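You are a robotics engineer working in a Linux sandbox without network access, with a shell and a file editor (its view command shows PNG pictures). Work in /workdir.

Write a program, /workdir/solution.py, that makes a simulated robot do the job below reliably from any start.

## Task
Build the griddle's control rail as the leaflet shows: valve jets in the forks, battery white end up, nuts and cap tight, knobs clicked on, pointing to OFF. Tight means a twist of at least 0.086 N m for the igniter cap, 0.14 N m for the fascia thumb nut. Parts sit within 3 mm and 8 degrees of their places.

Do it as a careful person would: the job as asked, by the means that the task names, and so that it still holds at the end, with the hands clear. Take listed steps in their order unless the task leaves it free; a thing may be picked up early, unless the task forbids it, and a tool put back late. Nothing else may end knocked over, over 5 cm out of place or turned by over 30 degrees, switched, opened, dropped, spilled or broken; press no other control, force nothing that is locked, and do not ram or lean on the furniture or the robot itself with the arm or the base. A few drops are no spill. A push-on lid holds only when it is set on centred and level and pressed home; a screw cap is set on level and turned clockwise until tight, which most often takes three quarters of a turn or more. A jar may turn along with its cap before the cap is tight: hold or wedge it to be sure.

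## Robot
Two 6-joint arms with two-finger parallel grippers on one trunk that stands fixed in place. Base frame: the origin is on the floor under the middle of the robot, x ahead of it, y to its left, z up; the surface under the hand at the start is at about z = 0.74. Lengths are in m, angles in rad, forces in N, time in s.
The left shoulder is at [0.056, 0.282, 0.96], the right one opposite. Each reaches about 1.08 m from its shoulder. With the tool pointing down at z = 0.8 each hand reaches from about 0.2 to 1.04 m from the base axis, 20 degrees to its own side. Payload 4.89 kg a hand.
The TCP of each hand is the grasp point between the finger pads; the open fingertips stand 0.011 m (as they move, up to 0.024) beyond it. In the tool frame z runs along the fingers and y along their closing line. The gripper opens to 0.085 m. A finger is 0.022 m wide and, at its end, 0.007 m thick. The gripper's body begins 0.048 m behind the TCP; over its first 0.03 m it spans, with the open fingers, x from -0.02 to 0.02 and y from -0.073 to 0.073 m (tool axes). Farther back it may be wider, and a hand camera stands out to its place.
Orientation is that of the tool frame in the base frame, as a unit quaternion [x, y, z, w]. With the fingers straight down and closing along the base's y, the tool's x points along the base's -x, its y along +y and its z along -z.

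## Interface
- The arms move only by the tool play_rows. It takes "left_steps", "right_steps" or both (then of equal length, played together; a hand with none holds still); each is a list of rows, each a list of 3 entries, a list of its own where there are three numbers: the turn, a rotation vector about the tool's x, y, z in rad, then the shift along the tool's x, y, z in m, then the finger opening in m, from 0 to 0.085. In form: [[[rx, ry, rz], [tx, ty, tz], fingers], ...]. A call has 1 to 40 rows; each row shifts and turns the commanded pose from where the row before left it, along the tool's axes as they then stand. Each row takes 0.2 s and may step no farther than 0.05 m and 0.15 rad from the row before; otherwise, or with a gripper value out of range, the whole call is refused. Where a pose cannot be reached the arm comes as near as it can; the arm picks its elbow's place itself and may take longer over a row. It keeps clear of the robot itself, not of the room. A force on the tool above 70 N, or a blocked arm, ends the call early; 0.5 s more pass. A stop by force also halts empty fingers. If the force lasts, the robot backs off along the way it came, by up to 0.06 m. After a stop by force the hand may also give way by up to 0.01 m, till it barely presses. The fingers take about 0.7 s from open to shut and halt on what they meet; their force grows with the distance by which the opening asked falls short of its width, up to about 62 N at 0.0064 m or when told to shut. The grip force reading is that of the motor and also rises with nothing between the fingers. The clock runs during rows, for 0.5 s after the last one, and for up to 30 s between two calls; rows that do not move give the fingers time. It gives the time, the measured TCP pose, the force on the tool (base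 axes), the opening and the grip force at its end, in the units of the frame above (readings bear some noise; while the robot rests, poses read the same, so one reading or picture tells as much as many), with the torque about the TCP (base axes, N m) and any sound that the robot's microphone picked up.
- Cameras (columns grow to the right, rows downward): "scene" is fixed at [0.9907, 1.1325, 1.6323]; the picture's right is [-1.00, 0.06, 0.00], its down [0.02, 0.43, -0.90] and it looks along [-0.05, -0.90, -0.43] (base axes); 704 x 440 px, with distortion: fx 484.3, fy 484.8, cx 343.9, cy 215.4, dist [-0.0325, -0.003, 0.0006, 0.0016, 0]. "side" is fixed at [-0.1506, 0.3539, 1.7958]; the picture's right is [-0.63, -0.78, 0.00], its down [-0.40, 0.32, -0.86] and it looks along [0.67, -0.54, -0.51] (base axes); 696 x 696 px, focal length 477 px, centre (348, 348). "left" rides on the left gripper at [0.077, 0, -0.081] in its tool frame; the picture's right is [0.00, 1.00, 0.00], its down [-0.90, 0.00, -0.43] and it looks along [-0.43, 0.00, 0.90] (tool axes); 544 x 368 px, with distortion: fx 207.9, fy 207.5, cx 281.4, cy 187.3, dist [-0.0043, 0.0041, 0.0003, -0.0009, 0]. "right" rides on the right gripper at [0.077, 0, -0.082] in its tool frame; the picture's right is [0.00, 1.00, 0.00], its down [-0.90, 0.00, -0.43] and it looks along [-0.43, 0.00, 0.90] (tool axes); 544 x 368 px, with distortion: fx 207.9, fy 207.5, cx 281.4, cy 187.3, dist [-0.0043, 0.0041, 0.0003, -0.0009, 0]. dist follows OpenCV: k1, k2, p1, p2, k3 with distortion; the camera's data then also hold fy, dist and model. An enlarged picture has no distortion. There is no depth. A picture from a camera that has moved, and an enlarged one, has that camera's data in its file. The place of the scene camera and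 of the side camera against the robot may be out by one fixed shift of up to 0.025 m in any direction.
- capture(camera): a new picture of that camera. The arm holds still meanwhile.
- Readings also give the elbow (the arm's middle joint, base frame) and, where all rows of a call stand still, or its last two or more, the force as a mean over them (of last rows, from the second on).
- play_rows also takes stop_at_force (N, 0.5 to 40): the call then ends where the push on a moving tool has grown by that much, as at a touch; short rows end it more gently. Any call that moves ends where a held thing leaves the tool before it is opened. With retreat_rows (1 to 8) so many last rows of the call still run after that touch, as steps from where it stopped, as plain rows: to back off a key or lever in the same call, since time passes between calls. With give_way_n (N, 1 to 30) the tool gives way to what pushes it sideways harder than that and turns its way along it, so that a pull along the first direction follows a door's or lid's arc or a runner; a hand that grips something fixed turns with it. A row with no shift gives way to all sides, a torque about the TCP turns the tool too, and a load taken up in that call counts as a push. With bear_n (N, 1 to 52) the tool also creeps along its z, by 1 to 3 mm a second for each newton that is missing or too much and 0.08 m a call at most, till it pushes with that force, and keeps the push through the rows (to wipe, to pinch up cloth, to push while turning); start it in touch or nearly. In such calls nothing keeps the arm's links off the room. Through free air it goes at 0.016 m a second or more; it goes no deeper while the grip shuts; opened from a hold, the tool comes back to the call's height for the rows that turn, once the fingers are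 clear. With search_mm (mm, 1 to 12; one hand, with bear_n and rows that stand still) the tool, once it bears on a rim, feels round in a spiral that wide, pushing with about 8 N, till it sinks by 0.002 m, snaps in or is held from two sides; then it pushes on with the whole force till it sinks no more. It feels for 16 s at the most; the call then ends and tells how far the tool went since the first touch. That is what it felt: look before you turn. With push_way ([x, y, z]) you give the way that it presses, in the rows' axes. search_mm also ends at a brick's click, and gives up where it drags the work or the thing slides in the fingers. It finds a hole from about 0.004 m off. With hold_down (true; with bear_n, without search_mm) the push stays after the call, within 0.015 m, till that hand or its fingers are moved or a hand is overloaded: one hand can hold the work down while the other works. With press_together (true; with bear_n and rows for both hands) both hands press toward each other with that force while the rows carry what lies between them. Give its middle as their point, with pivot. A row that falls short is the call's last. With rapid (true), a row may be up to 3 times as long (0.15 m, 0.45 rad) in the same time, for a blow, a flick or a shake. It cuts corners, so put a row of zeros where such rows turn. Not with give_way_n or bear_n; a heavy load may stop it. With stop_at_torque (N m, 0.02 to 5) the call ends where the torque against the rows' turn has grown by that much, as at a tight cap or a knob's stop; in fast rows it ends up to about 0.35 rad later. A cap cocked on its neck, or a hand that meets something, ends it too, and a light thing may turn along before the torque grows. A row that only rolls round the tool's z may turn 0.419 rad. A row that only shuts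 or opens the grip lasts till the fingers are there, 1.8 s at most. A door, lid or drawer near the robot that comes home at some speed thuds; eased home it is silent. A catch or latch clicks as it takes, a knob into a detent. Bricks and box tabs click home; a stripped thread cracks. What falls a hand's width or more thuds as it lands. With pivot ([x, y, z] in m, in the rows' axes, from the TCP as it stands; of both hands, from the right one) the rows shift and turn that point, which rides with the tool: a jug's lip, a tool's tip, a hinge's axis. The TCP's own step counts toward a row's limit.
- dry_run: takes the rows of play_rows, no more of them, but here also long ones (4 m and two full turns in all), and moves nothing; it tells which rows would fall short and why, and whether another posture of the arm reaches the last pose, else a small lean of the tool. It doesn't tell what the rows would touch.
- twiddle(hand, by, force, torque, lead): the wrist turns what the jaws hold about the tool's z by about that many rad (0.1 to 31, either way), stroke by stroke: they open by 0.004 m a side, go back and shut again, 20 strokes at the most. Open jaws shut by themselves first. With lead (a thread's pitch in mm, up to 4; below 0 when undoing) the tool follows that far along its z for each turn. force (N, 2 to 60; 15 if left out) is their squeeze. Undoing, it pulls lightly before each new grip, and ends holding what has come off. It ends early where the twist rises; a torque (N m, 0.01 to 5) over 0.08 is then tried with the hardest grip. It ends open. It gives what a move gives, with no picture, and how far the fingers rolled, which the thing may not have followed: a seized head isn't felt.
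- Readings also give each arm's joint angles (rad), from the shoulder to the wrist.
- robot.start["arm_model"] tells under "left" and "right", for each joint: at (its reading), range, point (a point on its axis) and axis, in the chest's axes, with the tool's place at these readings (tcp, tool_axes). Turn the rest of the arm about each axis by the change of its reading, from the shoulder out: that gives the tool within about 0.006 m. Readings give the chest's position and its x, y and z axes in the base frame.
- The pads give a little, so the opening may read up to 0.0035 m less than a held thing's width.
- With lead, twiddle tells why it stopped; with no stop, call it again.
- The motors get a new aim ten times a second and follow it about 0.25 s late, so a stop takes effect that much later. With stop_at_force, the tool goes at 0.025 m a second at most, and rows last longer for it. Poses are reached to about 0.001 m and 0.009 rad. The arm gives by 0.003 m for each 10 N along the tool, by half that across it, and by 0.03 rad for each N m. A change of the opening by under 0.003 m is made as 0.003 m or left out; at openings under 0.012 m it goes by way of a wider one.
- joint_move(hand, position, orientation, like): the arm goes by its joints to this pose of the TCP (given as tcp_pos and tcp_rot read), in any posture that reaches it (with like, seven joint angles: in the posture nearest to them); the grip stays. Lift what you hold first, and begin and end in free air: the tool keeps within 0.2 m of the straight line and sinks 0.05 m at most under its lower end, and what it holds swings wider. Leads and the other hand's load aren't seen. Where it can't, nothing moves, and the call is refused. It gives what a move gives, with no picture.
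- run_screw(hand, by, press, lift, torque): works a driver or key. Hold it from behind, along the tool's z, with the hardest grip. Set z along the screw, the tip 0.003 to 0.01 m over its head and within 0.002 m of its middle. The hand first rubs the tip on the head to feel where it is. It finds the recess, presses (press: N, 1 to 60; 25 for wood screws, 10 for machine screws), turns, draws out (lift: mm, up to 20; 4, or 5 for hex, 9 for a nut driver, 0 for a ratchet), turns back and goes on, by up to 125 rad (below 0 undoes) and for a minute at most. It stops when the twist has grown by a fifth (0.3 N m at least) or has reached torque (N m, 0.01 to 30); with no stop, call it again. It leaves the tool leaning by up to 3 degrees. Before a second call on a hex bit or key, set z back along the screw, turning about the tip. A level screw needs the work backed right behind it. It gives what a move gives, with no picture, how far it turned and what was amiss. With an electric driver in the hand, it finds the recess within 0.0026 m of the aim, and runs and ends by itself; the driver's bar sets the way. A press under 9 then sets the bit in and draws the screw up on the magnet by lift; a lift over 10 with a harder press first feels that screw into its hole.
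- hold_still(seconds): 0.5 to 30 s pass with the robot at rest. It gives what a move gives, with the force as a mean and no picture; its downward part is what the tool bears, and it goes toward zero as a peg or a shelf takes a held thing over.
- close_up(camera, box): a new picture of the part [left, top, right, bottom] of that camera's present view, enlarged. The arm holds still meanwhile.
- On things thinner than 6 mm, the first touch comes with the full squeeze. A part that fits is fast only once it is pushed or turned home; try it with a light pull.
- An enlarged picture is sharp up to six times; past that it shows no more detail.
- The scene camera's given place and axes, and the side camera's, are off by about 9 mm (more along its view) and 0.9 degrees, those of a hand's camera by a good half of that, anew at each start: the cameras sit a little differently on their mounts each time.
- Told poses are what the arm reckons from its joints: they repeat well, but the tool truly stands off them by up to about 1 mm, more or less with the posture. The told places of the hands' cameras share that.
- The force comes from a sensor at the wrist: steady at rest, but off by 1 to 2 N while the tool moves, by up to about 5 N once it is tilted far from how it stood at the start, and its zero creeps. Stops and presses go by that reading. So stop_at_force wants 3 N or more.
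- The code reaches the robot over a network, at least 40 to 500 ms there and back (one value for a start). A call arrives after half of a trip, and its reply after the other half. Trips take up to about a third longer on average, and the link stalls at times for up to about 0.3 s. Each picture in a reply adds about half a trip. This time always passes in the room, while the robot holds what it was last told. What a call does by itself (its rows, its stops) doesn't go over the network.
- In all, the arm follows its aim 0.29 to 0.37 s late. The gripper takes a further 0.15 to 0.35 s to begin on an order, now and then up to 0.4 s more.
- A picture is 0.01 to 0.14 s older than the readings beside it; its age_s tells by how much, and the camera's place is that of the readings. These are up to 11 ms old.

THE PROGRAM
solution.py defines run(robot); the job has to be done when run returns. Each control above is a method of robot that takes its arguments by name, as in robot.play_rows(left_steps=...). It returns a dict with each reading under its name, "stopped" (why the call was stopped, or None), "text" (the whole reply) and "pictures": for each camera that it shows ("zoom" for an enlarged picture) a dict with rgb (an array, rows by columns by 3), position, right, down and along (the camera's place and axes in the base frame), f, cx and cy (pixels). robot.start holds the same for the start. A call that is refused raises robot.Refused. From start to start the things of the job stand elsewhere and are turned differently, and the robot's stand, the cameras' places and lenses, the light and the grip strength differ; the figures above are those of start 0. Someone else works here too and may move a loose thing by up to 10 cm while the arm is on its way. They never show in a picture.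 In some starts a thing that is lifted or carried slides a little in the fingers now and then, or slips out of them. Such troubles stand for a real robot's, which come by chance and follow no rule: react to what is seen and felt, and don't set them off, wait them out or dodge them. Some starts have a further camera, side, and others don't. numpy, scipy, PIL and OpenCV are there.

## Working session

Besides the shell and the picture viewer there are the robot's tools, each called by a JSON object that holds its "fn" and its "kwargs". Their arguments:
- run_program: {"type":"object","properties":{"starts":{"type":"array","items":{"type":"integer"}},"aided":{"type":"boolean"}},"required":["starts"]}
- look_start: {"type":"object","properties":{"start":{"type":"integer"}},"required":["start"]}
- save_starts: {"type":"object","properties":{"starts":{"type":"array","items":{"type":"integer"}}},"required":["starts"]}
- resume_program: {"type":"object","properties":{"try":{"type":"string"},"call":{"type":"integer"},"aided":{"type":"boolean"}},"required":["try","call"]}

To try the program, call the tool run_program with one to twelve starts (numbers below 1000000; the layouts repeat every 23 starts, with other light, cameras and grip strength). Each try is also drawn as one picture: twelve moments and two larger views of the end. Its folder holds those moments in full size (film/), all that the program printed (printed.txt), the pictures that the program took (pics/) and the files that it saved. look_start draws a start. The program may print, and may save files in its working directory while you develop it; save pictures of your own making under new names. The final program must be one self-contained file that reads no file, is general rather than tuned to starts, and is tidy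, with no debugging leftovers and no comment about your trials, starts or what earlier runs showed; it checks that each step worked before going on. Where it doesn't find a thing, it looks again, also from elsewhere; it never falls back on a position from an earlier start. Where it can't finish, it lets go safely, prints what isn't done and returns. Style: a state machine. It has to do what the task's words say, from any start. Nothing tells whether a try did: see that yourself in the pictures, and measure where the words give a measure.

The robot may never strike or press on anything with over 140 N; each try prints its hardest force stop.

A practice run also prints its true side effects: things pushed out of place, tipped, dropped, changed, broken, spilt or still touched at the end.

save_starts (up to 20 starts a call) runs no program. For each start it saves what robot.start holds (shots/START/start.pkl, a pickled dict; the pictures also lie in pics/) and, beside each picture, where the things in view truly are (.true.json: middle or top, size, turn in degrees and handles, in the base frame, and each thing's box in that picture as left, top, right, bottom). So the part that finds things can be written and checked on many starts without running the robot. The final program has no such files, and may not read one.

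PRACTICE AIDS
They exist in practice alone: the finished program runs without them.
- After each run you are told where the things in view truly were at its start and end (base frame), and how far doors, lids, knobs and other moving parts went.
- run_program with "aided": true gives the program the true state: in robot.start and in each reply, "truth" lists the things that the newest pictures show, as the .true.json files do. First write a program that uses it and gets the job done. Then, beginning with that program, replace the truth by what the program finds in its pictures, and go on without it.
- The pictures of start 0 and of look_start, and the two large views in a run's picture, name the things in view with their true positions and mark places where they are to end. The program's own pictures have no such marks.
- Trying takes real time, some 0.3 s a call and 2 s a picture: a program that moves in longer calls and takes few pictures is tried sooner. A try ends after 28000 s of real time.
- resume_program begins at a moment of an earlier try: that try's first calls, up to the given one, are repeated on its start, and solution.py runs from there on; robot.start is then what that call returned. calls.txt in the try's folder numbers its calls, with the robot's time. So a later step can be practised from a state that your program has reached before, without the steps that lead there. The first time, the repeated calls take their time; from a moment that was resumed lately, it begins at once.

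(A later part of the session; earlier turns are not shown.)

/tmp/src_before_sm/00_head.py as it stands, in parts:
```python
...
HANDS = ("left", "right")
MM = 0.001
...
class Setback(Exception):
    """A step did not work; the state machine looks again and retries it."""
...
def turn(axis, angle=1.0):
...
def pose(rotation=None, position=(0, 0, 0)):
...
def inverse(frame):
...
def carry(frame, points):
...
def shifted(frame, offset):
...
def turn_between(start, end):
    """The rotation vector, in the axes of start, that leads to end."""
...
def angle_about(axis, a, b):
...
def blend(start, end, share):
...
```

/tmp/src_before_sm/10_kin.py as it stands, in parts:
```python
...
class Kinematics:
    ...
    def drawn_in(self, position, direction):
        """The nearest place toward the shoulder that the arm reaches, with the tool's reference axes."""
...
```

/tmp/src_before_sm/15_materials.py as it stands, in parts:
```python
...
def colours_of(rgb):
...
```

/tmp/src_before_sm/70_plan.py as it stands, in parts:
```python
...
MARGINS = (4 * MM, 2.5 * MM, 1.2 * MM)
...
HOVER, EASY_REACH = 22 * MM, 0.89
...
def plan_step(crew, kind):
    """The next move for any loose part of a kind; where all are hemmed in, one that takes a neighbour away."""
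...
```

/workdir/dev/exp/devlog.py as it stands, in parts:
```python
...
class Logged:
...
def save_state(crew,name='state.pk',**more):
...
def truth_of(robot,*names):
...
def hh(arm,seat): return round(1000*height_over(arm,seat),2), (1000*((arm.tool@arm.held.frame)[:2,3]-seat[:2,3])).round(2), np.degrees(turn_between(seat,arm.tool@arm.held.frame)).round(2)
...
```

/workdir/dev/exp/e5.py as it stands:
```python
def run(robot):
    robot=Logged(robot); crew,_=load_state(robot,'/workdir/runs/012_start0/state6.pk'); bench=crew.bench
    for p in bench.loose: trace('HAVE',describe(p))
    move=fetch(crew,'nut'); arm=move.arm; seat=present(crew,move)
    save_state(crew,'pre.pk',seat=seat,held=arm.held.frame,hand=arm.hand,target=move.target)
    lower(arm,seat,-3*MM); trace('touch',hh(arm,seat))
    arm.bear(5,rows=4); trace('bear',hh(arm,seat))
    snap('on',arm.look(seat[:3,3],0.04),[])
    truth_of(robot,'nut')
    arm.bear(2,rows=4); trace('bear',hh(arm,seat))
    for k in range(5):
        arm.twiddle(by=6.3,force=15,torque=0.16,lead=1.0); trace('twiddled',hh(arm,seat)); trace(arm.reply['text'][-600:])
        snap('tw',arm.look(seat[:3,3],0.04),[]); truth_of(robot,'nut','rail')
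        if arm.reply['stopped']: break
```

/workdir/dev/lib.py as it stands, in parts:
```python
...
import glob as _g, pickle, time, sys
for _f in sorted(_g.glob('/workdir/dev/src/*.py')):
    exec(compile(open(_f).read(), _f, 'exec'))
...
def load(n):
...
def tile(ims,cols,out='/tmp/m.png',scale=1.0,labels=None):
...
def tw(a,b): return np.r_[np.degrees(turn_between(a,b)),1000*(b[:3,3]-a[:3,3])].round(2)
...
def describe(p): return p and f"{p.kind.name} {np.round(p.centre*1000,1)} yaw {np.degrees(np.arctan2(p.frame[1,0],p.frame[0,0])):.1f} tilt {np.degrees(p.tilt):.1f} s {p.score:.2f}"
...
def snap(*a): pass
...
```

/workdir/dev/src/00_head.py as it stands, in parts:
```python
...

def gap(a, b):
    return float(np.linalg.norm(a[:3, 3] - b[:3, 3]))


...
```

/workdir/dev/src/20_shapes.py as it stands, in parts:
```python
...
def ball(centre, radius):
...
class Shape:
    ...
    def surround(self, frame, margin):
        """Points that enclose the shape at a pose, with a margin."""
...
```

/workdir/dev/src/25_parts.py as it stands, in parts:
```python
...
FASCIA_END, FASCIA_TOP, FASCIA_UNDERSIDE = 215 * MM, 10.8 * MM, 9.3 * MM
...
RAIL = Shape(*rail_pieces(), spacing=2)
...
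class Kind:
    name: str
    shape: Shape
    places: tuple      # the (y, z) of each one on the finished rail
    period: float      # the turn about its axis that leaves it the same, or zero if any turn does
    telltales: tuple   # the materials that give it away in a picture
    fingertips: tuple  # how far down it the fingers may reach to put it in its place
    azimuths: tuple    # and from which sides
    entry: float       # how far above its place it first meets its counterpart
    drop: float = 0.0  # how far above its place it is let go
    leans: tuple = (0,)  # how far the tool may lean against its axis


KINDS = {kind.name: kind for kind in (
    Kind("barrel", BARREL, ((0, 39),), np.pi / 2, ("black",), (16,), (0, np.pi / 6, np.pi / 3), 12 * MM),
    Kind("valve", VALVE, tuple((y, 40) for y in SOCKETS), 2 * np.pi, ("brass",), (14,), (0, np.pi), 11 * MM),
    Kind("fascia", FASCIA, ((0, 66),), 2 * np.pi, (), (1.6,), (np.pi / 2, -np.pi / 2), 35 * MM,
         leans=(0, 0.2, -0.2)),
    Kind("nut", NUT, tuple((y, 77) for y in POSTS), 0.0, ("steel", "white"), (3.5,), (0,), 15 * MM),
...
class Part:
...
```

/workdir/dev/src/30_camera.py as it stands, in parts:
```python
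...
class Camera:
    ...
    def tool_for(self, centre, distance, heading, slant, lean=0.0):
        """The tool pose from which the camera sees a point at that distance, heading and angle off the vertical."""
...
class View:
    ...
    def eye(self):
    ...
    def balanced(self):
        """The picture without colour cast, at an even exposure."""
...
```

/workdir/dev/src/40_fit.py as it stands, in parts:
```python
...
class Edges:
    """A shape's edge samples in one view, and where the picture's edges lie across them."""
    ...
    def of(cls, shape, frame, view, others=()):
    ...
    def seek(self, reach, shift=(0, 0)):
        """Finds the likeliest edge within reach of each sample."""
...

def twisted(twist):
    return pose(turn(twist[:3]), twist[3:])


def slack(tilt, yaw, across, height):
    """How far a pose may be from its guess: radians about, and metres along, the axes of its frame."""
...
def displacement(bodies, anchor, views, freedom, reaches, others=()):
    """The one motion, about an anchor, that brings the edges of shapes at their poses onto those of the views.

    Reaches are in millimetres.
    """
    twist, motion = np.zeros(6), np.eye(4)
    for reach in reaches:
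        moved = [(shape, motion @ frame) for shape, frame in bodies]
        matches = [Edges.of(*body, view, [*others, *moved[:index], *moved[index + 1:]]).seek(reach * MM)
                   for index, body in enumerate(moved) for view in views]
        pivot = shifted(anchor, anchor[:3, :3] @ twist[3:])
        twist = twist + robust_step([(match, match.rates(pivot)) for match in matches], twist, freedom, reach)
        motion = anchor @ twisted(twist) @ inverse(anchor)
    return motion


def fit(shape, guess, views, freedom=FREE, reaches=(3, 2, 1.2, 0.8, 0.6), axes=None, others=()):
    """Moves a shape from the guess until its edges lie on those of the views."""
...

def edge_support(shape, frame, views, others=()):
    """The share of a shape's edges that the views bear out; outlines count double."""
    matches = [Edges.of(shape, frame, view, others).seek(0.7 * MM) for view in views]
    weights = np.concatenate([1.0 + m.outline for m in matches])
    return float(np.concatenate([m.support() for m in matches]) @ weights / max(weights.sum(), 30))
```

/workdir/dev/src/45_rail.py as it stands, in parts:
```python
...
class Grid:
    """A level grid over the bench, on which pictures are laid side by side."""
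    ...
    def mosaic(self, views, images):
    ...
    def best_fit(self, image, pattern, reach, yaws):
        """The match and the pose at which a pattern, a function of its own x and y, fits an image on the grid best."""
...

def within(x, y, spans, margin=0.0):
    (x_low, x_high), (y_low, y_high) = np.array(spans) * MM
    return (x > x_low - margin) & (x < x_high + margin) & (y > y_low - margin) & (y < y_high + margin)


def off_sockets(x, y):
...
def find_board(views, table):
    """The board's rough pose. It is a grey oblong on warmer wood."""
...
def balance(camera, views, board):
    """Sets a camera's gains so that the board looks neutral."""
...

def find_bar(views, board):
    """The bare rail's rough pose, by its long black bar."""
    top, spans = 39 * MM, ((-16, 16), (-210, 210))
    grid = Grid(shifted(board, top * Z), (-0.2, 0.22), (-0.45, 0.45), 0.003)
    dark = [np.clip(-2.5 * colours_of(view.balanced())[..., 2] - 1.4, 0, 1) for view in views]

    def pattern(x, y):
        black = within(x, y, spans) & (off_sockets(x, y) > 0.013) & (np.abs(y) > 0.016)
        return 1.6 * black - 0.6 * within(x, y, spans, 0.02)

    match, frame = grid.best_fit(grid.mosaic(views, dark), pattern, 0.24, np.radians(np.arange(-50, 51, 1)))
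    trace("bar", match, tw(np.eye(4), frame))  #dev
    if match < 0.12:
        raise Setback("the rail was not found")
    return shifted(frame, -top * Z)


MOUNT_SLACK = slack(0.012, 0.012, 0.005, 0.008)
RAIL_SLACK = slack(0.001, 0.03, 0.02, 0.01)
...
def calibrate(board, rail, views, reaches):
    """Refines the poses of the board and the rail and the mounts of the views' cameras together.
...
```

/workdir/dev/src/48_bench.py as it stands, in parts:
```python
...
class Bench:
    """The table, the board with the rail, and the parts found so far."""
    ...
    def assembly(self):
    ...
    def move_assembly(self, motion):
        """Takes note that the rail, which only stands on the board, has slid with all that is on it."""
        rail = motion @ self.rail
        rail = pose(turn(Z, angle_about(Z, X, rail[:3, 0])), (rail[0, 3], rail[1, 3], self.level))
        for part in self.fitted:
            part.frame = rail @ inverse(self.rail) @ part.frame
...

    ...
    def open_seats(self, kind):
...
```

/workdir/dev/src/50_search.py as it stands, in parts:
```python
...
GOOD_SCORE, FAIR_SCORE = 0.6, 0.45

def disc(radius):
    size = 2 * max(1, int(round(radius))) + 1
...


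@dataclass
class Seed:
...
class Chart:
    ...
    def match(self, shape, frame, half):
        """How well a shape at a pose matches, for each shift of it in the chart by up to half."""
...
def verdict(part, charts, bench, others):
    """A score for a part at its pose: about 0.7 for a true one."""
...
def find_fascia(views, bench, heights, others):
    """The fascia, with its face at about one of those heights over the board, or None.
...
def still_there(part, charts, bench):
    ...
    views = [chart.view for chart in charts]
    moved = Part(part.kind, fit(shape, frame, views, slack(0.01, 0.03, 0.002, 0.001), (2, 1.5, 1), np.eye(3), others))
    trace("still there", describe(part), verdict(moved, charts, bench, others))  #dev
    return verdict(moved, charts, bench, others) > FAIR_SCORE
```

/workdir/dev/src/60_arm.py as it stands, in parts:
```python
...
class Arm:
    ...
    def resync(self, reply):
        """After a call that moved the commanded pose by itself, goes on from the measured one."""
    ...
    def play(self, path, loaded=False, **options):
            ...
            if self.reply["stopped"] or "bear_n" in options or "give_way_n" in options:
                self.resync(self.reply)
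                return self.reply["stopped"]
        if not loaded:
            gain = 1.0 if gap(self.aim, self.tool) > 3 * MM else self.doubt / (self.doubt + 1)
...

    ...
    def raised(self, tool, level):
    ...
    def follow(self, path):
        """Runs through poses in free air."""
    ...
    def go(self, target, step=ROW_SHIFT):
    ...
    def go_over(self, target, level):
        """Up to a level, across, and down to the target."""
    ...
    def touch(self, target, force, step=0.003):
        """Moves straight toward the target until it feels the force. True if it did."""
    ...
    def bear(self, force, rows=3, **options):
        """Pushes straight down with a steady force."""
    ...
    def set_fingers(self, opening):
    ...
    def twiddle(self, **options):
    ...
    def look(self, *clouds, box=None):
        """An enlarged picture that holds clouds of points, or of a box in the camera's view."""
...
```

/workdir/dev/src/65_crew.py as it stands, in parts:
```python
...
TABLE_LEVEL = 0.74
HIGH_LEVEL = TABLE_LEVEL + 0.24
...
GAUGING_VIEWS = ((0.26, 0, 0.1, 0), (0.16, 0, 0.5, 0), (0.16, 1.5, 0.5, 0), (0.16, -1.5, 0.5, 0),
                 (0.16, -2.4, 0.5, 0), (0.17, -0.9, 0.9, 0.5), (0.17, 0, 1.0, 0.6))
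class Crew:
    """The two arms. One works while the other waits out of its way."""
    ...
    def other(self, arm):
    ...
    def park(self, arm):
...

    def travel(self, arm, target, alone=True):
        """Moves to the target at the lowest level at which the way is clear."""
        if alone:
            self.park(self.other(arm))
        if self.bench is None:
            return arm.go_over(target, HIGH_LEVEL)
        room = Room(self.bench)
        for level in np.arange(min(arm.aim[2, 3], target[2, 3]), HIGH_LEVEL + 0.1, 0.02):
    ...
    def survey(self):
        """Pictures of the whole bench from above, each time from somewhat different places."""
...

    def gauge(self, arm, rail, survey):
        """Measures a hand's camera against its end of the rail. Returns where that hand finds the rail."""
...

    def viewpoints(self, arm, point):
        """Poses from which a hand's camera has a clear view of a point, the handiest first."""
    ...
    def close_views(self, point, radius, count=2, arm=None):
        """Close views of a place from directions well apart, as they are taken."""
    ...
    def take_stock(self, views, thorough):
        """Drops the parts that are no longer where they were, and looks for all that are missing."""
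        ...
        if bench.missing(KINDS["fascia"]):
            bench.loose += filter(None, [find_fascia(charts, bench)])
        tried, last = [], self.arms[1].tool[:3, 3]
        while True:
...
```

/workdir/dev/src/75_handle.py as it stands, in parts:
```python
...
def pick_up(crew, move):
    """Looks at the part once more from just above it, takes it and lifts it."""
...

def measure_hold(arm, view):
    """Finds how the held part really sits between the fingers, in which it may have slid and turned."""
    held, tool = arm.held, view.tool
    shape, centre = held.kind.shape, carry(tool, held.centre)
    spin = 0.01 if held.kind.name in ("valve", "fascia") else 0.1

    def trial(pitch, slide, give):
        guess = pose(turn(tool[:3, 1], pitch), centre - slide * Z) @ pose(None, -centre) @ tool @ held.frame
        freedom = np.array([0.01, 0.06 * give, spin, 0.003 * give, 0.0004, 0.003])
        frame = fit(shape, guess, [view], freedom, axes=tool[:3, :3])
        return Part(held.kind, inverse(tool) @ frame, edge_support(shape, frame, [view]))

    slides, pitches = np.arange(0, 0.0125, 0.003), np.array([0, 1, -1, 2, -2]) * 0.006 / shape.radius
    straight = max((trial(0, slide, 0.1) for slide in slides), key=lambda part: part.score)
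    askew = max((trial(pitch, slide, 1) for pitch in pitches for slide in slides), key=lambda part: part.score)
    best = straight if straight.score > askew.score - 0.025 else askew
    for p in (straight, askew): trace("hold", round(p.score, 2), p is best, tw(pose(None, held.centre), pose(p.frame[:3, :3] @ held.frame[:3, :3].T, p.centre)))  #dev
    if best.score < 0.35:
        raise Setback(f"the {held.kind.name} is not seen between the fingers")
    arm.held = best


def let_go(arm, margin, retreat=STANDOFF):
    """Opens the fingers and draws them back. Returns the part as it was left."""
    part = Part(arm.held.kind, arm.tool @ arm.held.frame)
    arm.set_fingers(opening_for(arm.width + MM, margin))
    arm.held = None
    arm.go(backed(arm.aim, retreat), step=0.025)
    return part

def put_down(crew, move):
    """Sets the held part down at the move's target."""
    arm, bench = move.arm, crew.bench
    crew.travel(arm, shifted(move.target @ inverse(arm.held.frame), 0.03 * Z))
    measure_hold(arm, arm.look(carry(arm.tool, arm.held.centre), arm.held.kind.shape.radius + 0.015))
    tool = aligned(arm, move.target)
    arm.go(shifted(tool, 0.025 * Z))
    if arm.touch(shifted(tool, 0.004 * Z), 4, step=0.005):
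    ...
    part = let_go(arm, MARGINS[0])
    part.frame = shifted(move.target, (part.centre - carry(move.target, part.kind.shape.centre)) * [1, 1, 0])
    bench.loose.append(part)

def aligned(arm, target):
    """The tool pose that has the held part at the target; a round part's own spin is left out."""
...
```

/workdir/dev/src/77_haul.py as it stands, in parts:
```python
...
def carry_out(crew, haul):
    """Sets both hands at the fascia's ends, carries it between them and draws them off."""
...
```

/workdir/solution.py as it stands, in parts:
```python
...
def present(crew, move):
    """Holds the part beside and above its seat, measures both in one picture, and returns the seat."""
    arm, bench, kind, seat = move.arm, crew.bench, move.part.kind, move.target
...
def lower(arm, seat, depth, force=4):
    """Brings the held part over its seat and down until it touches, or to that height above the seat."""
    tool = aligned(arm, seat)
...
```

```bash
cd /workdir/dev; python3 - <<'EOF'
def sub(f,a,b,n=1):
    f='/workdir/dev/src/'+f
    s=open(f).read(); assert s.count(a)>=1,(f,a); assert n==0 or s.count(a)==n,(f,a,s.count(a)); open(f,'w').write(s.replace(a,b))
def between(f,a,b):
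    s=open('/workdir/dev/src/'+f).read(); i=s.index(a); j=s.index(b,i) if b else len(s); return s[i:j]
sub('40_fit.py',between('40_fit.py','def edge_support',None),'''def joint_support(bodies, views, others=()):
    """The share of the edges of shapes at their poses that the views bear out; outlines count double."""
    matches = [match.seek(0.7 * MM) for match in edges_of(bodies, views, others)]
    weights = np.concatenate([1.0 + match.outline for match in matches])
    return float(np.concatenate([match.support() for match in matches]) @ weights / max(weights.sum(), 30))


def edge_support(shape, frame, views, others=()):
    return joint_support([(shape, frame)], views, others)

''')
sub('40_fit.py','''        moved = [(shape, motion @ frame) for shape, frame in bodies]
        matches = [Edges.of(*body, view, [*others, *moved[:index], *moved[index + 1:]]).seek(reach * MM)
                   for index, body in enumerate(moved) for view in views]
''','''        matches = [match.seek(reach * MM) for match in edges_of(moved(bodies, motion), views, others)]
''')
sub('40_fit.py','''def twisted(twist):''','''def edges_of(bodies, views, others):
    return [Edges.of(*body, view, [*others, *bodies[:index], *bodies[index + 1:]])
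            for index, body in enumerate(bodies) for view in views]


def moved(bodies, motion):
    return [(shape, motion @ frame) for shape, frame in bodies]


def twisted(twist):''')
sub('50_search.py','''    moved = Part(part.kind, fit(shape, frame, views, slack(0.01, 0.03, 0.002, 0.001), (2, 1.5, 1), np.eye(3), others))
    trace("still there", describe(part), verdict(moved, charts, bench, others))  #dev
    return verdict(moved, charts, bench, others) > FAIR_SCORE
''','''    found = Part(part.kind, fit(shape, frame, views, slack(0.01, 0.03, 0.002, 0.001), (2, 1.5, 1), np.eye(3), others))
    trace("still there", describe(part), verdict(found, charts, bench, others))  #dev
    return verdict(found, charts, bench, others) > FAIR_SCORE


def track_assembly(bench, views, point, freedom, reaches, others=()):
    """Follows the rail, with what is on it, to where the views show it. Returns its motion."""
    motion = displacement(bench.assembly(), pose(None, point), views, freedom, reaches, others)
    support = joint_support(moved(bench.assembly(), motion), views, others)
    trace("track", round(support, 2), tw(pose(None, point), motion @ pose(None, point)))  #dev
    if support < 0.42:
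        raise Setback("the rail is not where it was")
    bench.move_assembly(motion)
    return motion


def find_assembly(bench, views):
    """Finds the rail in views of the whole bench, wherever it may have got to."""
    freedom, reaches = slack(1e-4, 0.03, 0.01, 0.001), (9, 6, 4, 3, 2, 1.3, 1)
    try:
        track_assembly(bench, views, bench.rail[:3, 3], freedom, reaches)
    except Setback:
        cover = next((part for part in bench.fitted if part.kind.name == "fascia"), None)
        if cover is None:
            bench.move_assembly(find_bar(views, bench.board) @ inverse(bench.rail))
        elif found := find_fascia(views, bench, [cover.frame[2, 3] + FASCIA_TOP - bench.level], []):
            bench.move_assembly(found.frame @ inverse(cover.frame))
        track_assembly(bench, views, bench.rail[:3, 3], freedom, reaches)
''')
sub('65_crew.py',between('65_crew.py','    def gauge','    def viewpoints'),'''    def gauge(self, arm, board, rail, survey):
        """Measures a hand's camera against its end of the rail. Returns where that hand finds the board and that end."""
        end, views = (0, 0.16 * arm.side, 0), []
        point = carry(rail, end) + 0.048 * Z
        self.park(self.other(arm))
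        for distance, heading, slant, lean in GAUGING_VIEWS:
            tool = arm.raised(arm.camera.tool_for(point, distance, heading * arm.side, slant, lean), rail[2, 3] + 0.13)
            tool[:3, 3] = arm.kinematics.drawn_in(tool[:3, 3], tool[:3, 2])[0]
            if arm.kinematics.reaches(tool):
                arm.go_over(tool, rail[2, 3] + 0.13)
                views.append(arm.look(ball(point, 0.054)))
        board, rail = calibrate(board, rail, views + [view for view in survey if view.camera is arm.camera],
                                (6, 4, 3, 2, 1.5, 1.2, 1, 0.8, 0.6, 0.6))
        trace("gauge", arm.hand, rail[:3, 3], board[:3, 3], edge_support(RAIL, rail, views), arm.camera.correction[:3, 3])  #dev
        if edge_support(RAIL, rail, views) < 0.5:
            raise Setback("the rail was not seen clearly")
        return board, carry(rail, end)

    def find_bench(self, views):
        """Finds the board and the rail in a survey, and measures both cameras."""
        board = find_board(views, TABLE_LEVEL)
        for arm in self.arms:
            arm.camera.correction = np.eye(4)
            balance(arm.camera, views, board)
        board, rail = calibrate(board, find_bar(views, board), views, (16, 12, 9, 6, 4, 3))
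        (board, right), (other, left) = (self.gauge(arm, board, rail, views) for arm in reversed(self.arms))
        rail = pose(turn(Z, angle_about(Z, Y, left - right)), (left + right) / 2)
        self.bench = Bench(flattened(blend(board, other, 0.5), rail[2, 3]), rail, views)

''')
sub('65_crew.py','''            bench.loose += filter(None, [find_fascia(charts, bench)])
''','''            bench.loose += filter(None, [find_fascia(views, bench, (0.006,) + (0.05, 0.09) * thorough, bench.bodies())])
''')
sub('65_crew.py','''    def travel(self, arm, target, alone=True):
        """Moves to the target at the lowest level at which the way is clear."""
        if alone:
            self.park(self.other(arm))
        if self.bench is None:
            return arm.go_over(target, HIGH_LEVEL)
''','''    def travel(self, arm, target, alone=True):
        """Moves to the target at the lowest level at which the way is clear."""
        if alone:
            self.park(self.other(arm))
''')
sub('48_bench.py','''        rail = motion @ self.rail
        rail = pose(turn(Z, angle_about(Z, X, rail[:3, 0])), (rail[0, 3], rail[1, 3], self.level))
''','''        rail = flattened(motion @ self.rail, self.level)
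''')
sub('00_head.py','''def gap(a, b):''','''def flattened(frame, level):
    return pose(turn(Z, angle_about(Z, X, frame[:3, 0])), (frame[0, 3], frame[1, 3], level))


def gap(a, b):''')
sub('75_handle.py',between('75_handle.py','def measure_hold','def let_go'),'''def measure_hold(arm, view):
    """Finds how the held part really sits between the fingers, in which it may have slid and turned."""
    held, tool = arm.held, view.tool
    shape, centre = held.kind.shape, carry(tool, held.centre)
    spin = 0.01 if held.kind.name in ("valve", "fascia") else 0.1

    def trial(pitch, slide, give):
        guess = pose(turn(tool[:3, 1], pitch), centre - slide * Z) @ pose(None, -centre) @ tool @ held.frame
        freedom = np.array([0.01, 0.06 * give, spin, 0.003 * give, 0.0004, 0.003])
        frame = fit(shape, guess, [view], freedom, axes=tool[:3, :3])
        return Part(held.kind, inverse(tool) @ frame, edge_support(shape, frame, [view]))

    slides, pitches = np.arange(0, 0.0125, 0.003), np.array([0, 1, -1, 2, -2]) * 0.006 / shape.radius
    straight = max((trial(0, slide, 0.1) for slide in slides), key=lambda part: part.score)
    askew = max((trial(pitch, slide, 1) for pitch in pitches for slide in slides), key=lambda part: part.score)
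    apart = np.abs(carry(askew.frame, shape.corners) - carry(straight.frame, shape.corners)).max()
    best = askew if askew.score > straight.score + (0.04 if apart > 3.5 * MM else 0.15) else straight
    for p in (straight, askew): trace("hold", round(p.score, 2), p is best, tw(pose(None, held.centre), pose(p.frame[:3, :3] @ held.frame[:3, :3].T, p.centre)))  #dev
    if best.score < 0.35:
        raise Setback(f"the {held.kind.name} is not seen between the fingers")
    arm.held = best


def check_hold(arm):
    measure_hold(arm, arm.look(arm.held.kind.shape.surround(arm.tool @ arm.held.frame, 0.015)))


''')
sub('75_handle.py','''    measure_hold(arm, arm.look(carry(arm.tool, arm.held.centre), arm.held.kind.shape.radius + 0.015))
''','''    check_hold(arm)
''')
sub('75_handle.py','''def put_down(crew, move):
    """Sets the held part down at the move's target."""
    arm, bench = move.arm, crew.bench
    crew.travel(arm, shifted(move.target @ inverse(arm.held.frame), 0.03 * Z))
    check_hold(arm)
    tool = aligned(arm, move.target)
''','''def put_down(crew, arm, target):
    """Sets the held part down at a free place."""
    crew.travel(arm, shifted(target @ inverse(arm.held.frame), 0.03 * Z))
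    check_hold(arm)
    tool = aligned(arm, target)
''')
sub('75_handle.py','''    part.frame = shifted(move.target, (part.centre - carry(move.target, part.kind.shape.centre)) * [1, 1, 0])
    bench.loose.append(part)''','''    part.frame = shifted(target, (part.centre - carry(target, part.kind.shape.centre)) * [1, 1, 0])
    crew.bench.loose.append(part)''')
sub('60_arm.py','''                self.resync(self.reply)
                return self.reply["stopped"]
''','''                self.resync(self.reply)
                return self.reply["stopped"]
''')
EOF
cat > src/80_assemble.py <<'EOF'

# --------------------------------------------------------------------------
# Putting parts in their places
# --------------------------------------------------------------------------

SEATED, SLIDING_FORCE = 2 * MM, 10


def check_assembly(crew):
    """Looks at both ends of the rail and at its middle, to know how it stands before the fascia goes on."""
    bench, views = crew.bench, []
    for y in (0.12, -0.12):
        point = carry(bench.rail, (0, y, 0.06))
        views += crew.close_views(point, 0.085, count=1)
    track_assembly(bench, views, bench.rail[:3, 3], slack(1e-4, 0.02, 0.005, 0.001), (5, 3, 2, 1.3, 0.8, 0.6))


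def present(crew, move):
    """Holds the part beside and above its seat, measures both in one picture, and returns the seat."""
    arm, bench, kind, seat = move.arm, crew.bench, move.part.kind, move.target
    tool = seat @ inverse(arm.held.frame)
    aside = -0.09 * seat[:3, 0] if kind.name == "fascia" else -0.03 * tool[:3, 0]
    hover = shifted(tool, (kind.entry + HOVER) * Z + aside)
    hover[:3, 3] = arm.kinematics.drawn_in(hover[:3, 3], hover[:3, 2])[0]
    crew.travel(arm, hover)
    view = arm.look(kind.shape.surround(arm.tool @ arm.held.frame, 0.012), ball(seat[:3, 3] + 0.01 * Z, 0.04))
    measure_hold(arm, view)
    held, before = (kind.shape, view.tool @ arm.held.frame), bench.rail
    snap("present", view, bench.assembly() + [held])  #dev
    seat = track_assembly(bench, [view], seat[:3, 3], slack(1e-4, 0.0005, 0.003, 0.001), (4, 3, 2, 1.3, 0.8, 0.6),
                          [held]) @ seat
    move.target = bench.rail @ inverse(before) @ move.target
    if kind.name != "fascia":
        shape, frame = counterpart(bench, seat)
        others = [held] + [body for body in bench.assembly() if body[1] is not frame]
        lifted = [(shape, shifted(frame, (seat - move.target)[:3, 3]))]
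        motion = displacement(lifted, pose(None, seat[:3, 3]), [view], slack(1e-4, 1e-4, 0.001, 1e-5), (1.3, 0.8, 0.6), others)
        trace("counterpart", tw(seat, motion @ seat))  #dev
        seat = motion @ seat
    snap("present", view, bench.assembly() + [held])  #dev
    return seat


def counterpart(bench, seat):
    """The body that a part meets at its seat: a valve or the barrel, or else the rail."""
    below = [part for part in bench.fitted if part.kind.name in ("valve", "barrel")
             and np.linalg.norm((part.frame - seat)[:2, 3]) < 0.01]
    return below[0].body if below else (RAIL, bench.rail)


def height_over(arm, seat):
    return float(((arm.tool @ arm.held.frame)[:3, 3] - seat[:3, 3]) @ Z)


def lower(arm, seat, depth, force=4):
    """Brings the held part over its seat and down until it touches, or to that height above the seat."""
    tool = aligned(arm, seat)
    arm.go(shifted(tool, max(arm.aim[2, 3] - tool[2, 3], 0) * Z))
    arm.go(shifted(tool, (arm.held.kind.entry + 0.006) * Z))
    arm.follow([shifted(tool, (arm.held.kind.entry + 0.005) * Z)])
    return arm.touch(shifted(tool, depth * Z), force, step=0.002)


def is_down(arm, seat, height=SEATED):
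    """Whether the held part is as low as that over its seat. One that seems too high may only have slid in the fingers."""
    if height_over(arm, seat) > height:
        check_hold(arm)
    trace("height", hh(arm, seat))  #dev
    return height_over(arm, seat) < height


def slide_home(arm, seat):
    """Lets a part slide down to its seat, feeling for the way in where it has to."""
    lower(arm, seat, -3 * MM)
    trace("touch", hh(arm, seat))  #dev
    arm.bear(SLIDING_FORCE, rows=5)
    if not is_down(arm, seat):
        arm.bear(SLIDING_FORCE, search_mm=4)
        arm.bear(SLIDING_FORCE, rows=5)
    arm.bear(2, rows=5)
    return is_down(arm, seat)


def drop_in(arm, seat):
    """Feeds the battery into the barrel as far as the fingers allow."""
    drop = arm.held.kind.drop
    if lower(arm, seat, drop) and not is_down(arm, seat, drop + 8 * MM):
        arm.bear(5, search_mm=3)
        arm.bear(2, rows=5)
    return is_down(arm, seat, drop + 8 * MM)


def screw_home(arm, seat):
    """Sets a nut or the cap on its thread and turns it tight."""
    nut = arm.held.kind.name == "nut"
    lower(arm, seat, -3 * MM)
    trace("touch", hh(arm, seat))  #dev
    arm.bear(5, rows=4)
    trace("bear", hh(arm, seat))  #dev
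    snap("on", arm.look(ball(seat[:3, 3], 0.04)), [])  #dev
    truth_of(arm.robot, arm.held.kind.name)  #dev
    arm.bear(2, rows=4)
    for _ in range(5):
        arm.twiddle(by=6.3, force=15, torque=0.19 if nut else 0.12, lead=1.0 if nut else 2.0)
        trace("twiddled", hh(arm, seat))  #dev
        snap("tw", arm.look(ball(seat[:3, 3], 0.04)), [])  #dev
        truth_of(arm.robot, arm.held.kind.name)  #dev
        if arm.reply["stopped"]:
            break
    return True


def click_home(arm, seat):
    """Presses a knob onto its stem until it clicks."""
    lower(arm, seat, -3 * MM)
    trace("touch", hh(arm, seat))  #dev
    for force in (10, 20, 30, 40, 50):
        arm.bear(force, rows=6)
        trace("bear", force, hh(arm, seat))  #dev
        if "click" in arm.reply["text"]:
            break
    arm.bear(2, rows=8)
    trace("bear", hh(arm, seat))  #dev
    return True


SEATINGS = {"barrel": slide_home, "valve": slide_home, "fascia": slide_home, "nut": screw_home, "battery": drop_in,
            "cap": screw_home, "knob": click_home}


def check_seated(crew, arm, kind, seat):
    """Looks at a part that has just been let go. True if it sits in its place."""
    shape, others = kind.shape, crew.bench.bodies()
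    view = arm.look(shape.surround(seat, 0.02))
    frame = fit(shape, seat, [view], slack(0.02, 0.05, 0.002, 0.002), others=others)
    score = edge_support(shape, frame, [view], others)
    trace("after", round(score, 2), tw(seat, frame))  #dev
    snap("after", view, [(shape, frame)] + crew.bench.assembly())  #dev
    truth_of(arm.robot, kind.name, "rail")  #dev
    return score > FAIR_SCORE and gap(frame, seat) < 2.5 * MM and np.linalg.norm(turn_between(seat, frame)) < 0.1
EOF
cat > src/90_job.py <<'EOF'


# --------------------------------------------------------------------------
# The job
# --------------------------------------------------------------------------

MOST_SETBACKS, MOST_ATTEMPTS, MOST_MOVES = 7, 3, 8


class Job:
    """The state machine. Each state is a method that returns the next one; a setback leads to recover."""

    def __init__(self, robot):
        self.robot, self.crew = robot, Crew(robot)
        self.move = self.seat = None
        self.setbacks = self.attempts = self.moves = 0  # since a part was last fitted

    def run(self):
        state = self.look_round
        while state is not None:
            trace("STATE", state.__name__)  #dev
            try:
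                state = state()
            except (Setback, self.robot.Refused) as setback:
                print(f"{state.__name__}: {setback}")
                trace("SETBACK", setback)  #dev
                self.setbacks += 1
                state = self.recover if self.setbacks <= MOST_SETBACKS else self.give_up

    def undone(self):
        bench = self.crew.bench
        return [kind for kind in KINDS.values() if bench is None or bench.open_seats(kind)]

    def look_round(self):
        crew, views = self.crew, self.crew.survey()
        if crew.bench is None:
            crew.find_bench(views)
        else:
            find_assembly(crew.bench, views)
        crew.take_stock(views, thorough=self.setbacks > 1)
        for p in crew.bench.loose: trace("HAVE", describe(p))  #dev
        truth_of(self.robot, "")  #dev
        return self.choose

    def choose(self):
        if not self.undone():
            return self.finish
        self.moves, self.attempts = self.moves + 1, 0
        if self.moves > MOST_MOVES + self.setbacks:
            raise Setback("moving parts about leads nowhere")
        self.move = plan_step(self.crew, self.undone()[0])
        trace("MOVE", describe(self.move.part), isinstance(self.move, Move) and (self.move.arm.hand, self.move.final, self.move.margin), self.move.target[:3, 3])  #dev
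        return self.haul if isinstance(self.move, Haul) else self.pick

    def haul(self):
        carry_out(self.crew, self.move)
        return self.choose

    def pick(self):
        move = self.move
        if move.part.kind.name == "fascia":
            before = self.crew.bench.rail
            check_assembly(self.crew)
            move.target = self.crew.bench.rail @ inverse(before) @ move.target
        pick_up(self.crew, move)
        return self.line_up if move.final else self.set_down

    def set_down(self):
        put_down(self.crew, self.move.arm, self.move.target)
        return self.choose

    def line_up(self):
        self.seat = present(self.crew, self.move)
        return self.fasten

    def fasten(self):
        arm, kind = self.move.arm, self.move.part.kind
        if SEATINGS[kind.name](arm, self.seat):
            return self.release
        self.attempts += 1
        if self.attempts == MOST_ATTEMPTS:
            raise Setback(f"the {kind.name} does not go into its place")
        arm.go(shifted(aligned(arm, self.seat), (kind.entry + HOVER) * Z), step=0.006)
        return self.line_up

    def release(self):
        move = self.move
        let_go(move.arm, MARGINS[1])
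        ok = check_seated(self.crew, move.arm, move.part.kind, self.seat)
        trace("DONE", move.part.kind.name, ok)  #dev
        self.crew.bench.fitted.append(Part(move.part.kind, move.target))
        save_state(self.crew, f"state{len(self.crew.bench.fitted)}.pk")  #dev
        self.setbacks = self.moves = 0
        return self.choose

    def recover(self):
        """Lifts the hands, puts back what they still hold, and looks round anew."""
        self.free_hands()
        return self.look_round

    def free_hands(self):
        reply = self.robot.hold_still(seconds=0.5)
        for arm in self.crew.arms:
            arm.resync(reply)
            if arm.held:
                arm.set_fingers(0)
                if arm.width < self.move.grip.width - 6 * MM:
                    arm.held = None
            if arm.tool[2, 3] < HIGH_LEVEL - 0.06:
                arm.go(arm.raised(arm.aim, arm.aim[2, 3] + 0.05), step=0.01)
            if arm.held:
                put_down(self.crew, arm, self.move.part.frame)

    def finish(self):
        for arm in self.crew.arms:
            self.crew.park(arm)
        print("The control rail is built.")

    def give_up(self):
        try:
            self.free_hands()
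            for arm in self.crew.arms:
                self.crew.park(arm)
        except (Setback, self.robot.Refused) as setback:
            print(f"give_up: {setback}")
        print("Not done: " + ", ".join(kind.name for kind in self.undone()))


def run(robot):
    robot = Logged(robot)  #dev
    Job(robot).run()
EOF
echo "" > exp/none.py
sed -i 's/^def refresh.*//;/^    crew.take_stock(crew.survey(),False)/,$d' exp/devlog.py
./build.sh dev/exp/none.py
cat > _q.py <<'EOF'
from lib import *
cal=pickle.load(open('/workdir/data/cal2.pk','rb'))
for n in (0,3,11,14,17,19):
    d=load(n); sv=[v['view'] for v in d['views'] if v['tag']=='survey']; t=time.time()
    B=find_board(sv,0.74)
    for h in HANDS: balance(d['cams'][h],sv,B)
    trace=print; globals()['trace']=print
    R=find_bar(sv,B); B,R=calibrate(B,R,sv,(16,12,9,6,4,3))
    for h in HANDS:
        s=[v for v in sv if v.camera is d['cams'][h]]; cv=[v['view'] for v in d['views'] if v['tag']=='calib' and v['hand']==h]
        b,r=calibrate(B,R,s+cv,(6,4,3,2,1.5,1.2,1,0.8,0.6,0.6))
        print(n,h,tw(cal[n,h][0],r),tw(r,b),tw(cal[n,h][1],d['cams'][h].correction),round(time.time()-t,1))
EOF
timeout 500 python3 _q.py
```

```text
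2455 solution.py
0 left [  0.    -0.     0.5   -0.43 -28.33  -1.37] [ 0.    0.   -0.    1.79 27.33 -0.  ] [-0.16  0.37 -0.29 -2.49 -2.31 -2.64] 2.6
0 right [  0.    -0.03  -0.03  -3.3  -26.64  -0.69] [-0.   -0.   -0.05  0.5  28.47  0.  ] [-0.02 -0.06 -0.03  3.6   1.79 -2.83] 3.8
3 left [  0.01   0.    -0.05  -0.35 -29.39  -2.42] [ 0.   -0.    0.24  0.28 30.56  0.  ] [ 0.29 -0.19 -0.01  0.92 -0.45 -2.15] 2.5
3 right [  0.02   0.    -0.08  -0.31 -32.89   0.77] [-0.    0.   -0.06  0.44 33.3  -0.  ] [-0.2  -0.11 -0.06  1.18 -0.06 -3.4 ] 3.9
11 left [ 0.    0.    0.13  0.36 -0.02  0.05] [ 0.   -0.    0.13  2.13  0.42 -0.  ] [ 0.02  0.07 -0.1  -0.23  0.09  0.07] 2.8
11 right [-0.01 -0.01 -0.01  0.05 -0.01  0.08] [ 0.   -0.    0.05  1.63 -0.75  0.  ] [ 0.04 -0.02  0.01  0.05  0.21  0.11] 4.3Traceback (most recent call last):
  File "/workdir/dev/_q.py", line 8, in <module>
    R=find_bar(sv,B); B,R=calibrate(B,R,sv,(16,12,9,6,4,3))
  File "/workdir/dev/src/45_rail.py", line 88, in find_bar
    raise Setback("the rail was not found")
lib.Setback: the rail was not found
```

```bash
cd /workdir/dev; cat > _r.py <<'EOF'
from lib import *
ims=[]
for n in (0,3,11,14,17,19):
    d=load(n); sv=[v['view'] for v in d['views'] if v['tag']=='survey']
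    B=find_board(sv,0.74)
    for h in HANDS: balance(d['cams'][h],sv,B)
    grid = Grid(shifted(B, .039 * Z), (-0.08, 0.08), (-0.3, 0.3), 0.001)
    L=grid.mosaic(sv,[colours_of(v.balanced())[...,2] for v in sv])
    ims.append(np.repeat(np.clip((L+1.8)*110,0,255).astype(np.uint8)[...,None],3,2)); print(n,np.round(L[70:90,330:350].mean(),2),np.round(L[70:90,250:270].mean(),2))
tile(ims,2)
EOF
python3 _r.py
```

```text
0 -0.36 -0.27
3 -0.43 -0.3
11 -0.37 -0.39
14 -0.37 -0.35
17 -0.23 -0.46
19 -0.53 -0.37
```

View /tmp/m.png

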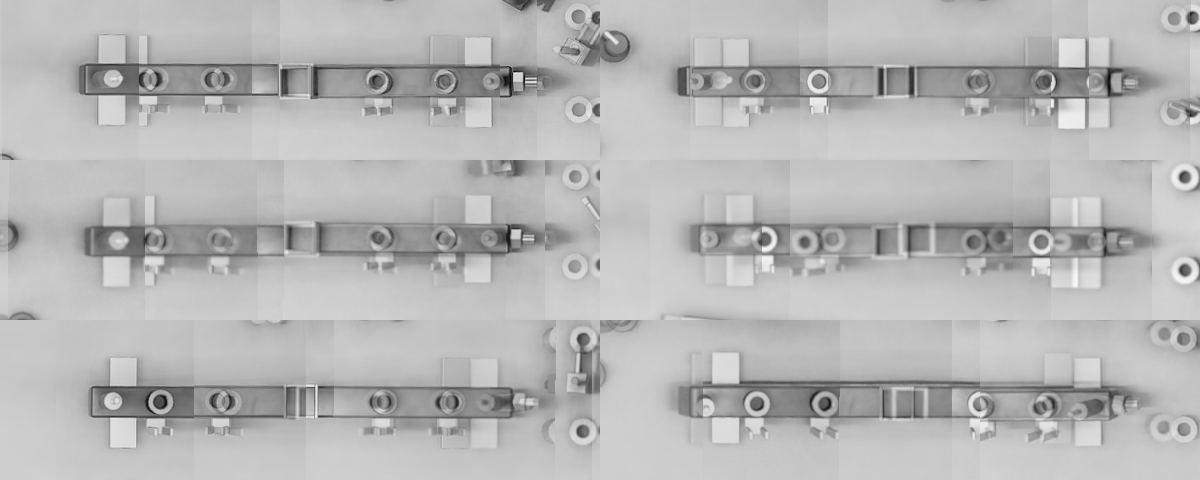

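```bash
cd /workdir/dev; cat > ed.py <<'EOF'
def sub(f,a,b,n=1):
    f='/workdir/dev/src/'+f
    s=open(f).read(); assert s.count(a)>=1,(f,a); assert n==0 or s.count(a)==n,(f,a,s.count(a)); open(f,'w').write(s.replace(a,b))
def between(f,a,b):
    s=open('/workdir/dev/src/'+f).read(); i=s.index(a); j=s.index(b,i) if b else len(s); return s[i:j]
def rep(f,a,b,new): sub(f,between(f,a,b),new)
EOF
python3 - <<'EOF'
from ed import *
rep('45_rail.py','def find_bar','MOUNT_SLACK','''def find_bar(views, board):
    """The bare rail's rough pose, by its long dark bar with the four brass sockets."""
    top, spans = 45 * MM, ((-16, 16), (-210, 210))
    grid = Grid(shifted(board, top * Z), (-0.2, 0.22), (-0.45, 0.45), 0.003)
    colours = [colours_of(view.balanced()) for view in views]
    dark_or_brass = [np.clip(-c[..., 2] / 0.3, 0, 1) - 3 * np.clip(c @ [1, -1, 0] / 0.4 - 0.2, 0, 1) for c in colours]

    def pattern(x, y):
        return 1.6 * within(x, y, spans) - 0.6 * within(x, y, spans, 0.02) - 2.5 * (off_sockets(x, y) < 0.012)

    match, frame = grid.best_fit(grid.mosaic(views, dark_or_brass), pattern, 0.24, np.radians(np.arange(-50, 51, 1)))
    trace("bar", match, tw(np.eye(4), frame))  #dev
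    if match < 0.12:
        raise Setback("the rail was not found")
    return shifted(frame, -top * Z)


''')
EOF
sed -i "s/    trace=print; globals()\['trace'\]=print/    import lib; lib.trace=print/" _q.py; timeout 500 python3 _q.py
```

```text
bar 0.517227828502655 [   0.    0.   -1.  932. -285.  797.]
0 left [   0.01   -0.      0.07  152.19 -222.12   -5.06] [  -0.      0.      0.49 -152.9   221.42    0.02] [ 0.02 -0.56 -0.69  3.23 -2.59 -0.49] 2.6
0 right [  -0.     -0.02   -0.15  155.88 -222.36  -13.05] [  -0.      0.      0.06 -159.69  228.55   -0.01] [ 0.17 -0.2  -0.04 -0.64 -0.11 -7.31] 4.1
bar 0.5408905148506165 [  0.   0.  -1. 935. 209. 797.]
3 left [ -0.     0.     0.21 149.78 223.16  -6.22] [   0.      0.      0.06 -150.8  -220.01    0.01] [ 0.05  0.05 -0.07 -0.07 -3.97 -3.99] 2.8
3 right [  0.02  -0.01  -0.12 147.66 217.92  -7.52] [  -0.      0.     -0.01 -147.34 -218.86    0.01] [ 0.08 -0.32 -0.1   2.9  -2.65  3.59] 4.1
bar 0.5451897382736206 [  0.   0.  -1. 595. 127. 797.]
11 left [   0.03   -0.01    0.36 -198.59  184.53    3.96] [   0.     -0.     -0.    205.57 -184.29   -0.01] [ 0.06 -0.24 -0.39 -0.34 -1.96 14.73] 2.7
11 right [   0.02   -0.02    0.17 -204.77  188.88   -2.12] [   0.     -0.     -0.25  207.32 -185.95    0.01] [ 0.24 -0.26  0.05 -0.26  1.16 -0.74] 3.9
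bar 0.5930584669113159 [   0.    0.   -1.  937. -171.  797.]
14 left [   0.02   -0.02    0.38  147.64 -210.92   -1.82] [  -0.      0.     -0.37 -148.05  208.83    0.  ] [-0.22 -0.19 -0.01  0.43  4.59  0.96] 2.3
14 right [   0.01   -0.02   -0.15  146.6  -209.89   -0.21] [   0.     -0.      0.08 -147.85  209.42    0.01] [ 0.02 -0.38 -0.14  4.12  0.84 -4.26] 3.5
bar 0.518746018409729 [   0.    0.    0.  677. -334.  797.]
17 left [   0.01   -0.01    0.15 -117.9  -216.58   -3.71] [  0.     0.     0.05 119.4  218.83   0.01] [ 0.06 -0.03 -0.11  1.05 -2.21 -0.58] 2.3
17 right [   0.02   -0.01   -0.12 -120.31 -220.25    0.92] [ -0.     0.     0.06 118.77 219.55   0.03] [ 0.13  0.11  0.1   0.84 -0.6  -5.5 ] 3.6
bar 0.47943153977394104 [   0.    0.   -3.  985. -376.  797.]
19 left [   0.02   -0.     -3.73  134.01 -215.41   -8.85] [  -0.     -0.      3.68 -132.76  218.15    0.  ] [ 0.07  0.04  0.18  1.29 -4.84  3.14] 2.5
19 right [   0.     -0.05   -3.59  142.45 -212.18    1.35] [  -0.     -0.      3.63 -143.43  215.07    0.  ] [-0.28  0.46  0.38 -2.32  2.03 -3.93] 4.1
```

```bash
cd /workdir/dev; python3 - <<'EOF'
from ed import *
rep('45_rail.py','    colours = [colours_of(view.balanced()) for view in views]\n    dark_or','    trace("bar"','''    colours = [colours_of(view.balanced()) for view in views]
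    dark_or_brass = [np.clip(-c[..., 2] / 0.3, 0, 1) - 2 * np.clip(c @ [1, -1, 0] / 0.4 - 0.2, 0, 1) for c in colours]

    def pattern(x, y):
        bar, around = within(x, y, spans) - 2.5 * (off_sockets(x, y) < 0.012), within(x, y, spans, 0.015)
        return bar - around * bar.sum() / around.sum()

    match, frame = grid.best_fit(grid.mosaic(views, dark_or_brass), pattern, 0.24, np.radians(np.arange(-50, 51, 1)))
''')
EOF
timeout 500 python3 _q.py
```

```text
bar 0.2443714737892151 [  0.   0.  -1. 791. -66. 797.]
0 left [-0.01 -0.02  0.23  0.64 -0.04  0.17] [ 0.    0.    0.13 -1.47 -2.27  0.  ] [ 0.04  0.09 -0.2  -0.25  0.19 -0.02] 2.5
0 right [ 0.    0.02 -0.01  0.01  0.01 -0.04] [-0.   -0.   -0.05  1.76 -0.16 -0.  ] [-0.   -0.01  0.01  0.02 -0.03  0.03] 3.9
bar 0.27798956632614136 [  0.   0.   0. 791. -10. 797.]
3 left [-0.   -0.02  0.02  0.08  0.03  0.17] [-0.   -0.    0.18 -1.17 -1.68 -0.  ] [0.04 0.   0.   0.03 0.2  0.14] 2.4
3 right [ 0.01  0.   -0.01  0.07 -0.01 -0.27] [ 0.    0.   -0.14 -1.09  1.01 -0.  ] [-0.06 -0.01 -0.01  0.03 -0.44  0.38] 3.8
bar 0.2955426871776581 [  0.   0.   0. 595. 130. 797.]
11 left [   0.02   -0.01    0.76 -199.57  185.79   -0.33] [  -0.      0.     -0.41  204.23 -188.74    0.  ] [ 0.05 -0.22 -0.32 -1.05 -2.35 14.25] 2.2
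11 right [   0.02   -0.02    2.33 -206.3   194.87   -1.92] [  -0.      0.     -2.41  207.95 -192.21    0.01] [ 0.24 -0.17  0.08 -0.13  0.97 -1.08] 3.4
bar 0.28211548924446106 [  0.   0.   0. 682. 309. 797.]
14 left [   0.02   -0.02   -0.4  -119.47  271.8    -6.42] [   0.      0.      0.05  118.74 -270.16    0.01] [-0.52 -0.12 -0.22  0.73  5.84  3.48] 2.6
14 right [   0.01   -0.02   -0.8  -116.75  269.23    2.56] [   0.      0.      0.7   115.63 -269.12   -0.01] [ 0.06 -0.08 -0.    2.17  2.35 -5.18] 3.8
bar 0.2789856493473053 [   0.    0.    0.  791. -112.  797.]
17 left [-0.   -0.    0.1   0.27 -0.03  0.21] [ 0.   -0.    0.01 -1.42  1.    0.  ] [ 0.07  0.02 -0.08 -0.05  0.32  0.09] 2.4
17 right [-0.   -0.    0.   -0.01 -0.    0.05] [ 0.   -0.    0.26 -0.21  2.17 -0.  ] [ 0.03  0.01 -0.   -0.04  0.14  0.06] 3.7
bar 0.2930113673210144 [   0.    0.   -1.  841. -160.  797.]
19 left [ 0.01  0.   -0.02 -0.06  0.02  0.08] [ 0.   -0.    0.   -2.49 -0.27  0.  ] [-0.01  0.03  0.06 -0.09  0.02 -0.1 ] 2.4
19 right [ 0.   -0.    0.   -0.   -0.01  0.03] [ 0.    0.    0.05  1.6   1.35 -0.  ] [ 0.01 -0.    0.    0.01  0.03  0.06] 3.8
```

```bash
cd /workdir/dev; python3 - <<'EOF'
from ed import *
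rep('45_rail.py','    dark_or_brass =','    def pattern','''    dark = grid.mosaic(views, [np.clip(-image[..., 2] / 0.3, 0, 1) for image in colours])
    warm = grid.mosaic(views, [np.clip(image @ [1, -1, 0] / 0.4 - 0.2, 0, 1) for image in colours])
    brass = cv2.morphologyEx(warm, cv2.MORPH_TOPHAT, disc(6))

''')
sub('45_rail.py','grid.mosaic(views, dark_or_brass), pattern','dark - 2 * brass, pattern')
d=between('50_search.py','def disc','@dataclass')
sub('50_search.py',d,'')
sub('45_rail.py','def within(',d+'def within(')
EOF
timeout 500 python3 _q.py
```

```text
bar 0.2443714737892151 [  0.   0.  -1. 791. -66. 797.]
0 left [-0.01 -0.02  0.23  0.64 -0.04  0.17] [ 0.    0.    0.13 -1.47 -2.27  0.  ] [ 0.04  0.09 -0.2  -0.25  0.19 -0.02] 2.3
0 right [ 0.    0.02 -0.01  0.01  0.01 -0.04] [-0.   -0.   -0.05  1.76 -0.16 -0.  ] [-0.   -0.01  0.01  0.02 -0.03  0.03] 3.6
bar 0.27798956632614136 [  0.   0.   0. 791. -10. 797.]
3 left [-0.   -0.02  0.02  0.08  0.03  0.17] [-0.   -0.    0.18 -1.17 -1.68 -0.  ] [0.04 0.   0.   0.03 0.2  0.14] 2.2
3 right [ 0.01  0.   -0.01  0.07 -0.01 -0.27] [ 0.    0.   -0.14 -1.09  1.01 -0.  ] [-0.06 -0.01 -0.01  0.03 -0.44  0.38] 3.5
bar 0.25790080428123474 [  0.   0.  -1. 796. -65. 797.]
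11 left [ 0.    0.    0.12  0.35 -0.02  0.05] [-0.   -0.    0.13  2.15  0.42 -0.  ] [ 0.02  0.07 -0.1  -0.22  0.09  0.07] 2.2
11 right [-0.01 -0.01 -0.01  0.05 -0.01  0.07] [-0.    0.    0.05  1.63 -0.75  0.  ] [ 0.04 -0.02  0.01  0.05  0.2   0.11] 3.5
bar 0.1940927952528 [  0.   0.  16. 775. 246. 797.]
14 left [  0.02  -0.02  15.81 -21.92 215.38  -2.54] [   0.      0.    -15.6    23.1  -219.04   -0.01] [-0.64  0.07 -0.14 -0.71  2.43  2.64] 2.2
14 right [  0.01  -0.02  15.77 -21.04 214.75   3.35] [   0.      0.    -15.88   20.88 -213.78   -0.02] [ 0.03 -0.24 -0.1   2.68  3.07 -5.48] 3.3
bar 0.2789856195449829 [   0.    0.    0.  791. -112.  797.]
17 left [-0.   -0.    0.1   0.27 -0.03  0.21] [ 0.   -0.    0.01 -1.42  1.    0.  ] [ 0.07  0.02 -0.08 -0.05  0.32  0.09] 2.0
17 right [-0.   -0.    0.   -0.01 -0.    0.05] [ 0.   -0.    0.26 -0.21  2.17 -0.  ] [ 0.03  0.01 -0.   -0.04  0.14  0.06] 3.1
bar 0.2930113971233368 [   0.    0.   -1.  841. -160.  797.]
19 left [ 0.01  0.   -0.02 -0.06  0.02  0.08] [ 0.   -0.    0.   -2.49 -0.27  0.  ] [-0.01  0.03  0.06 -0.09  0.02 -0.1 ] 2.2
19 right [ 0.   -0.    0.   -0.   -0.01  0.03] [ 0.    0.    0.05  1.6   1.35 -0.  ] [ 0.01 -0.    0.    0.01  0.03  0.06] 3.5
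```

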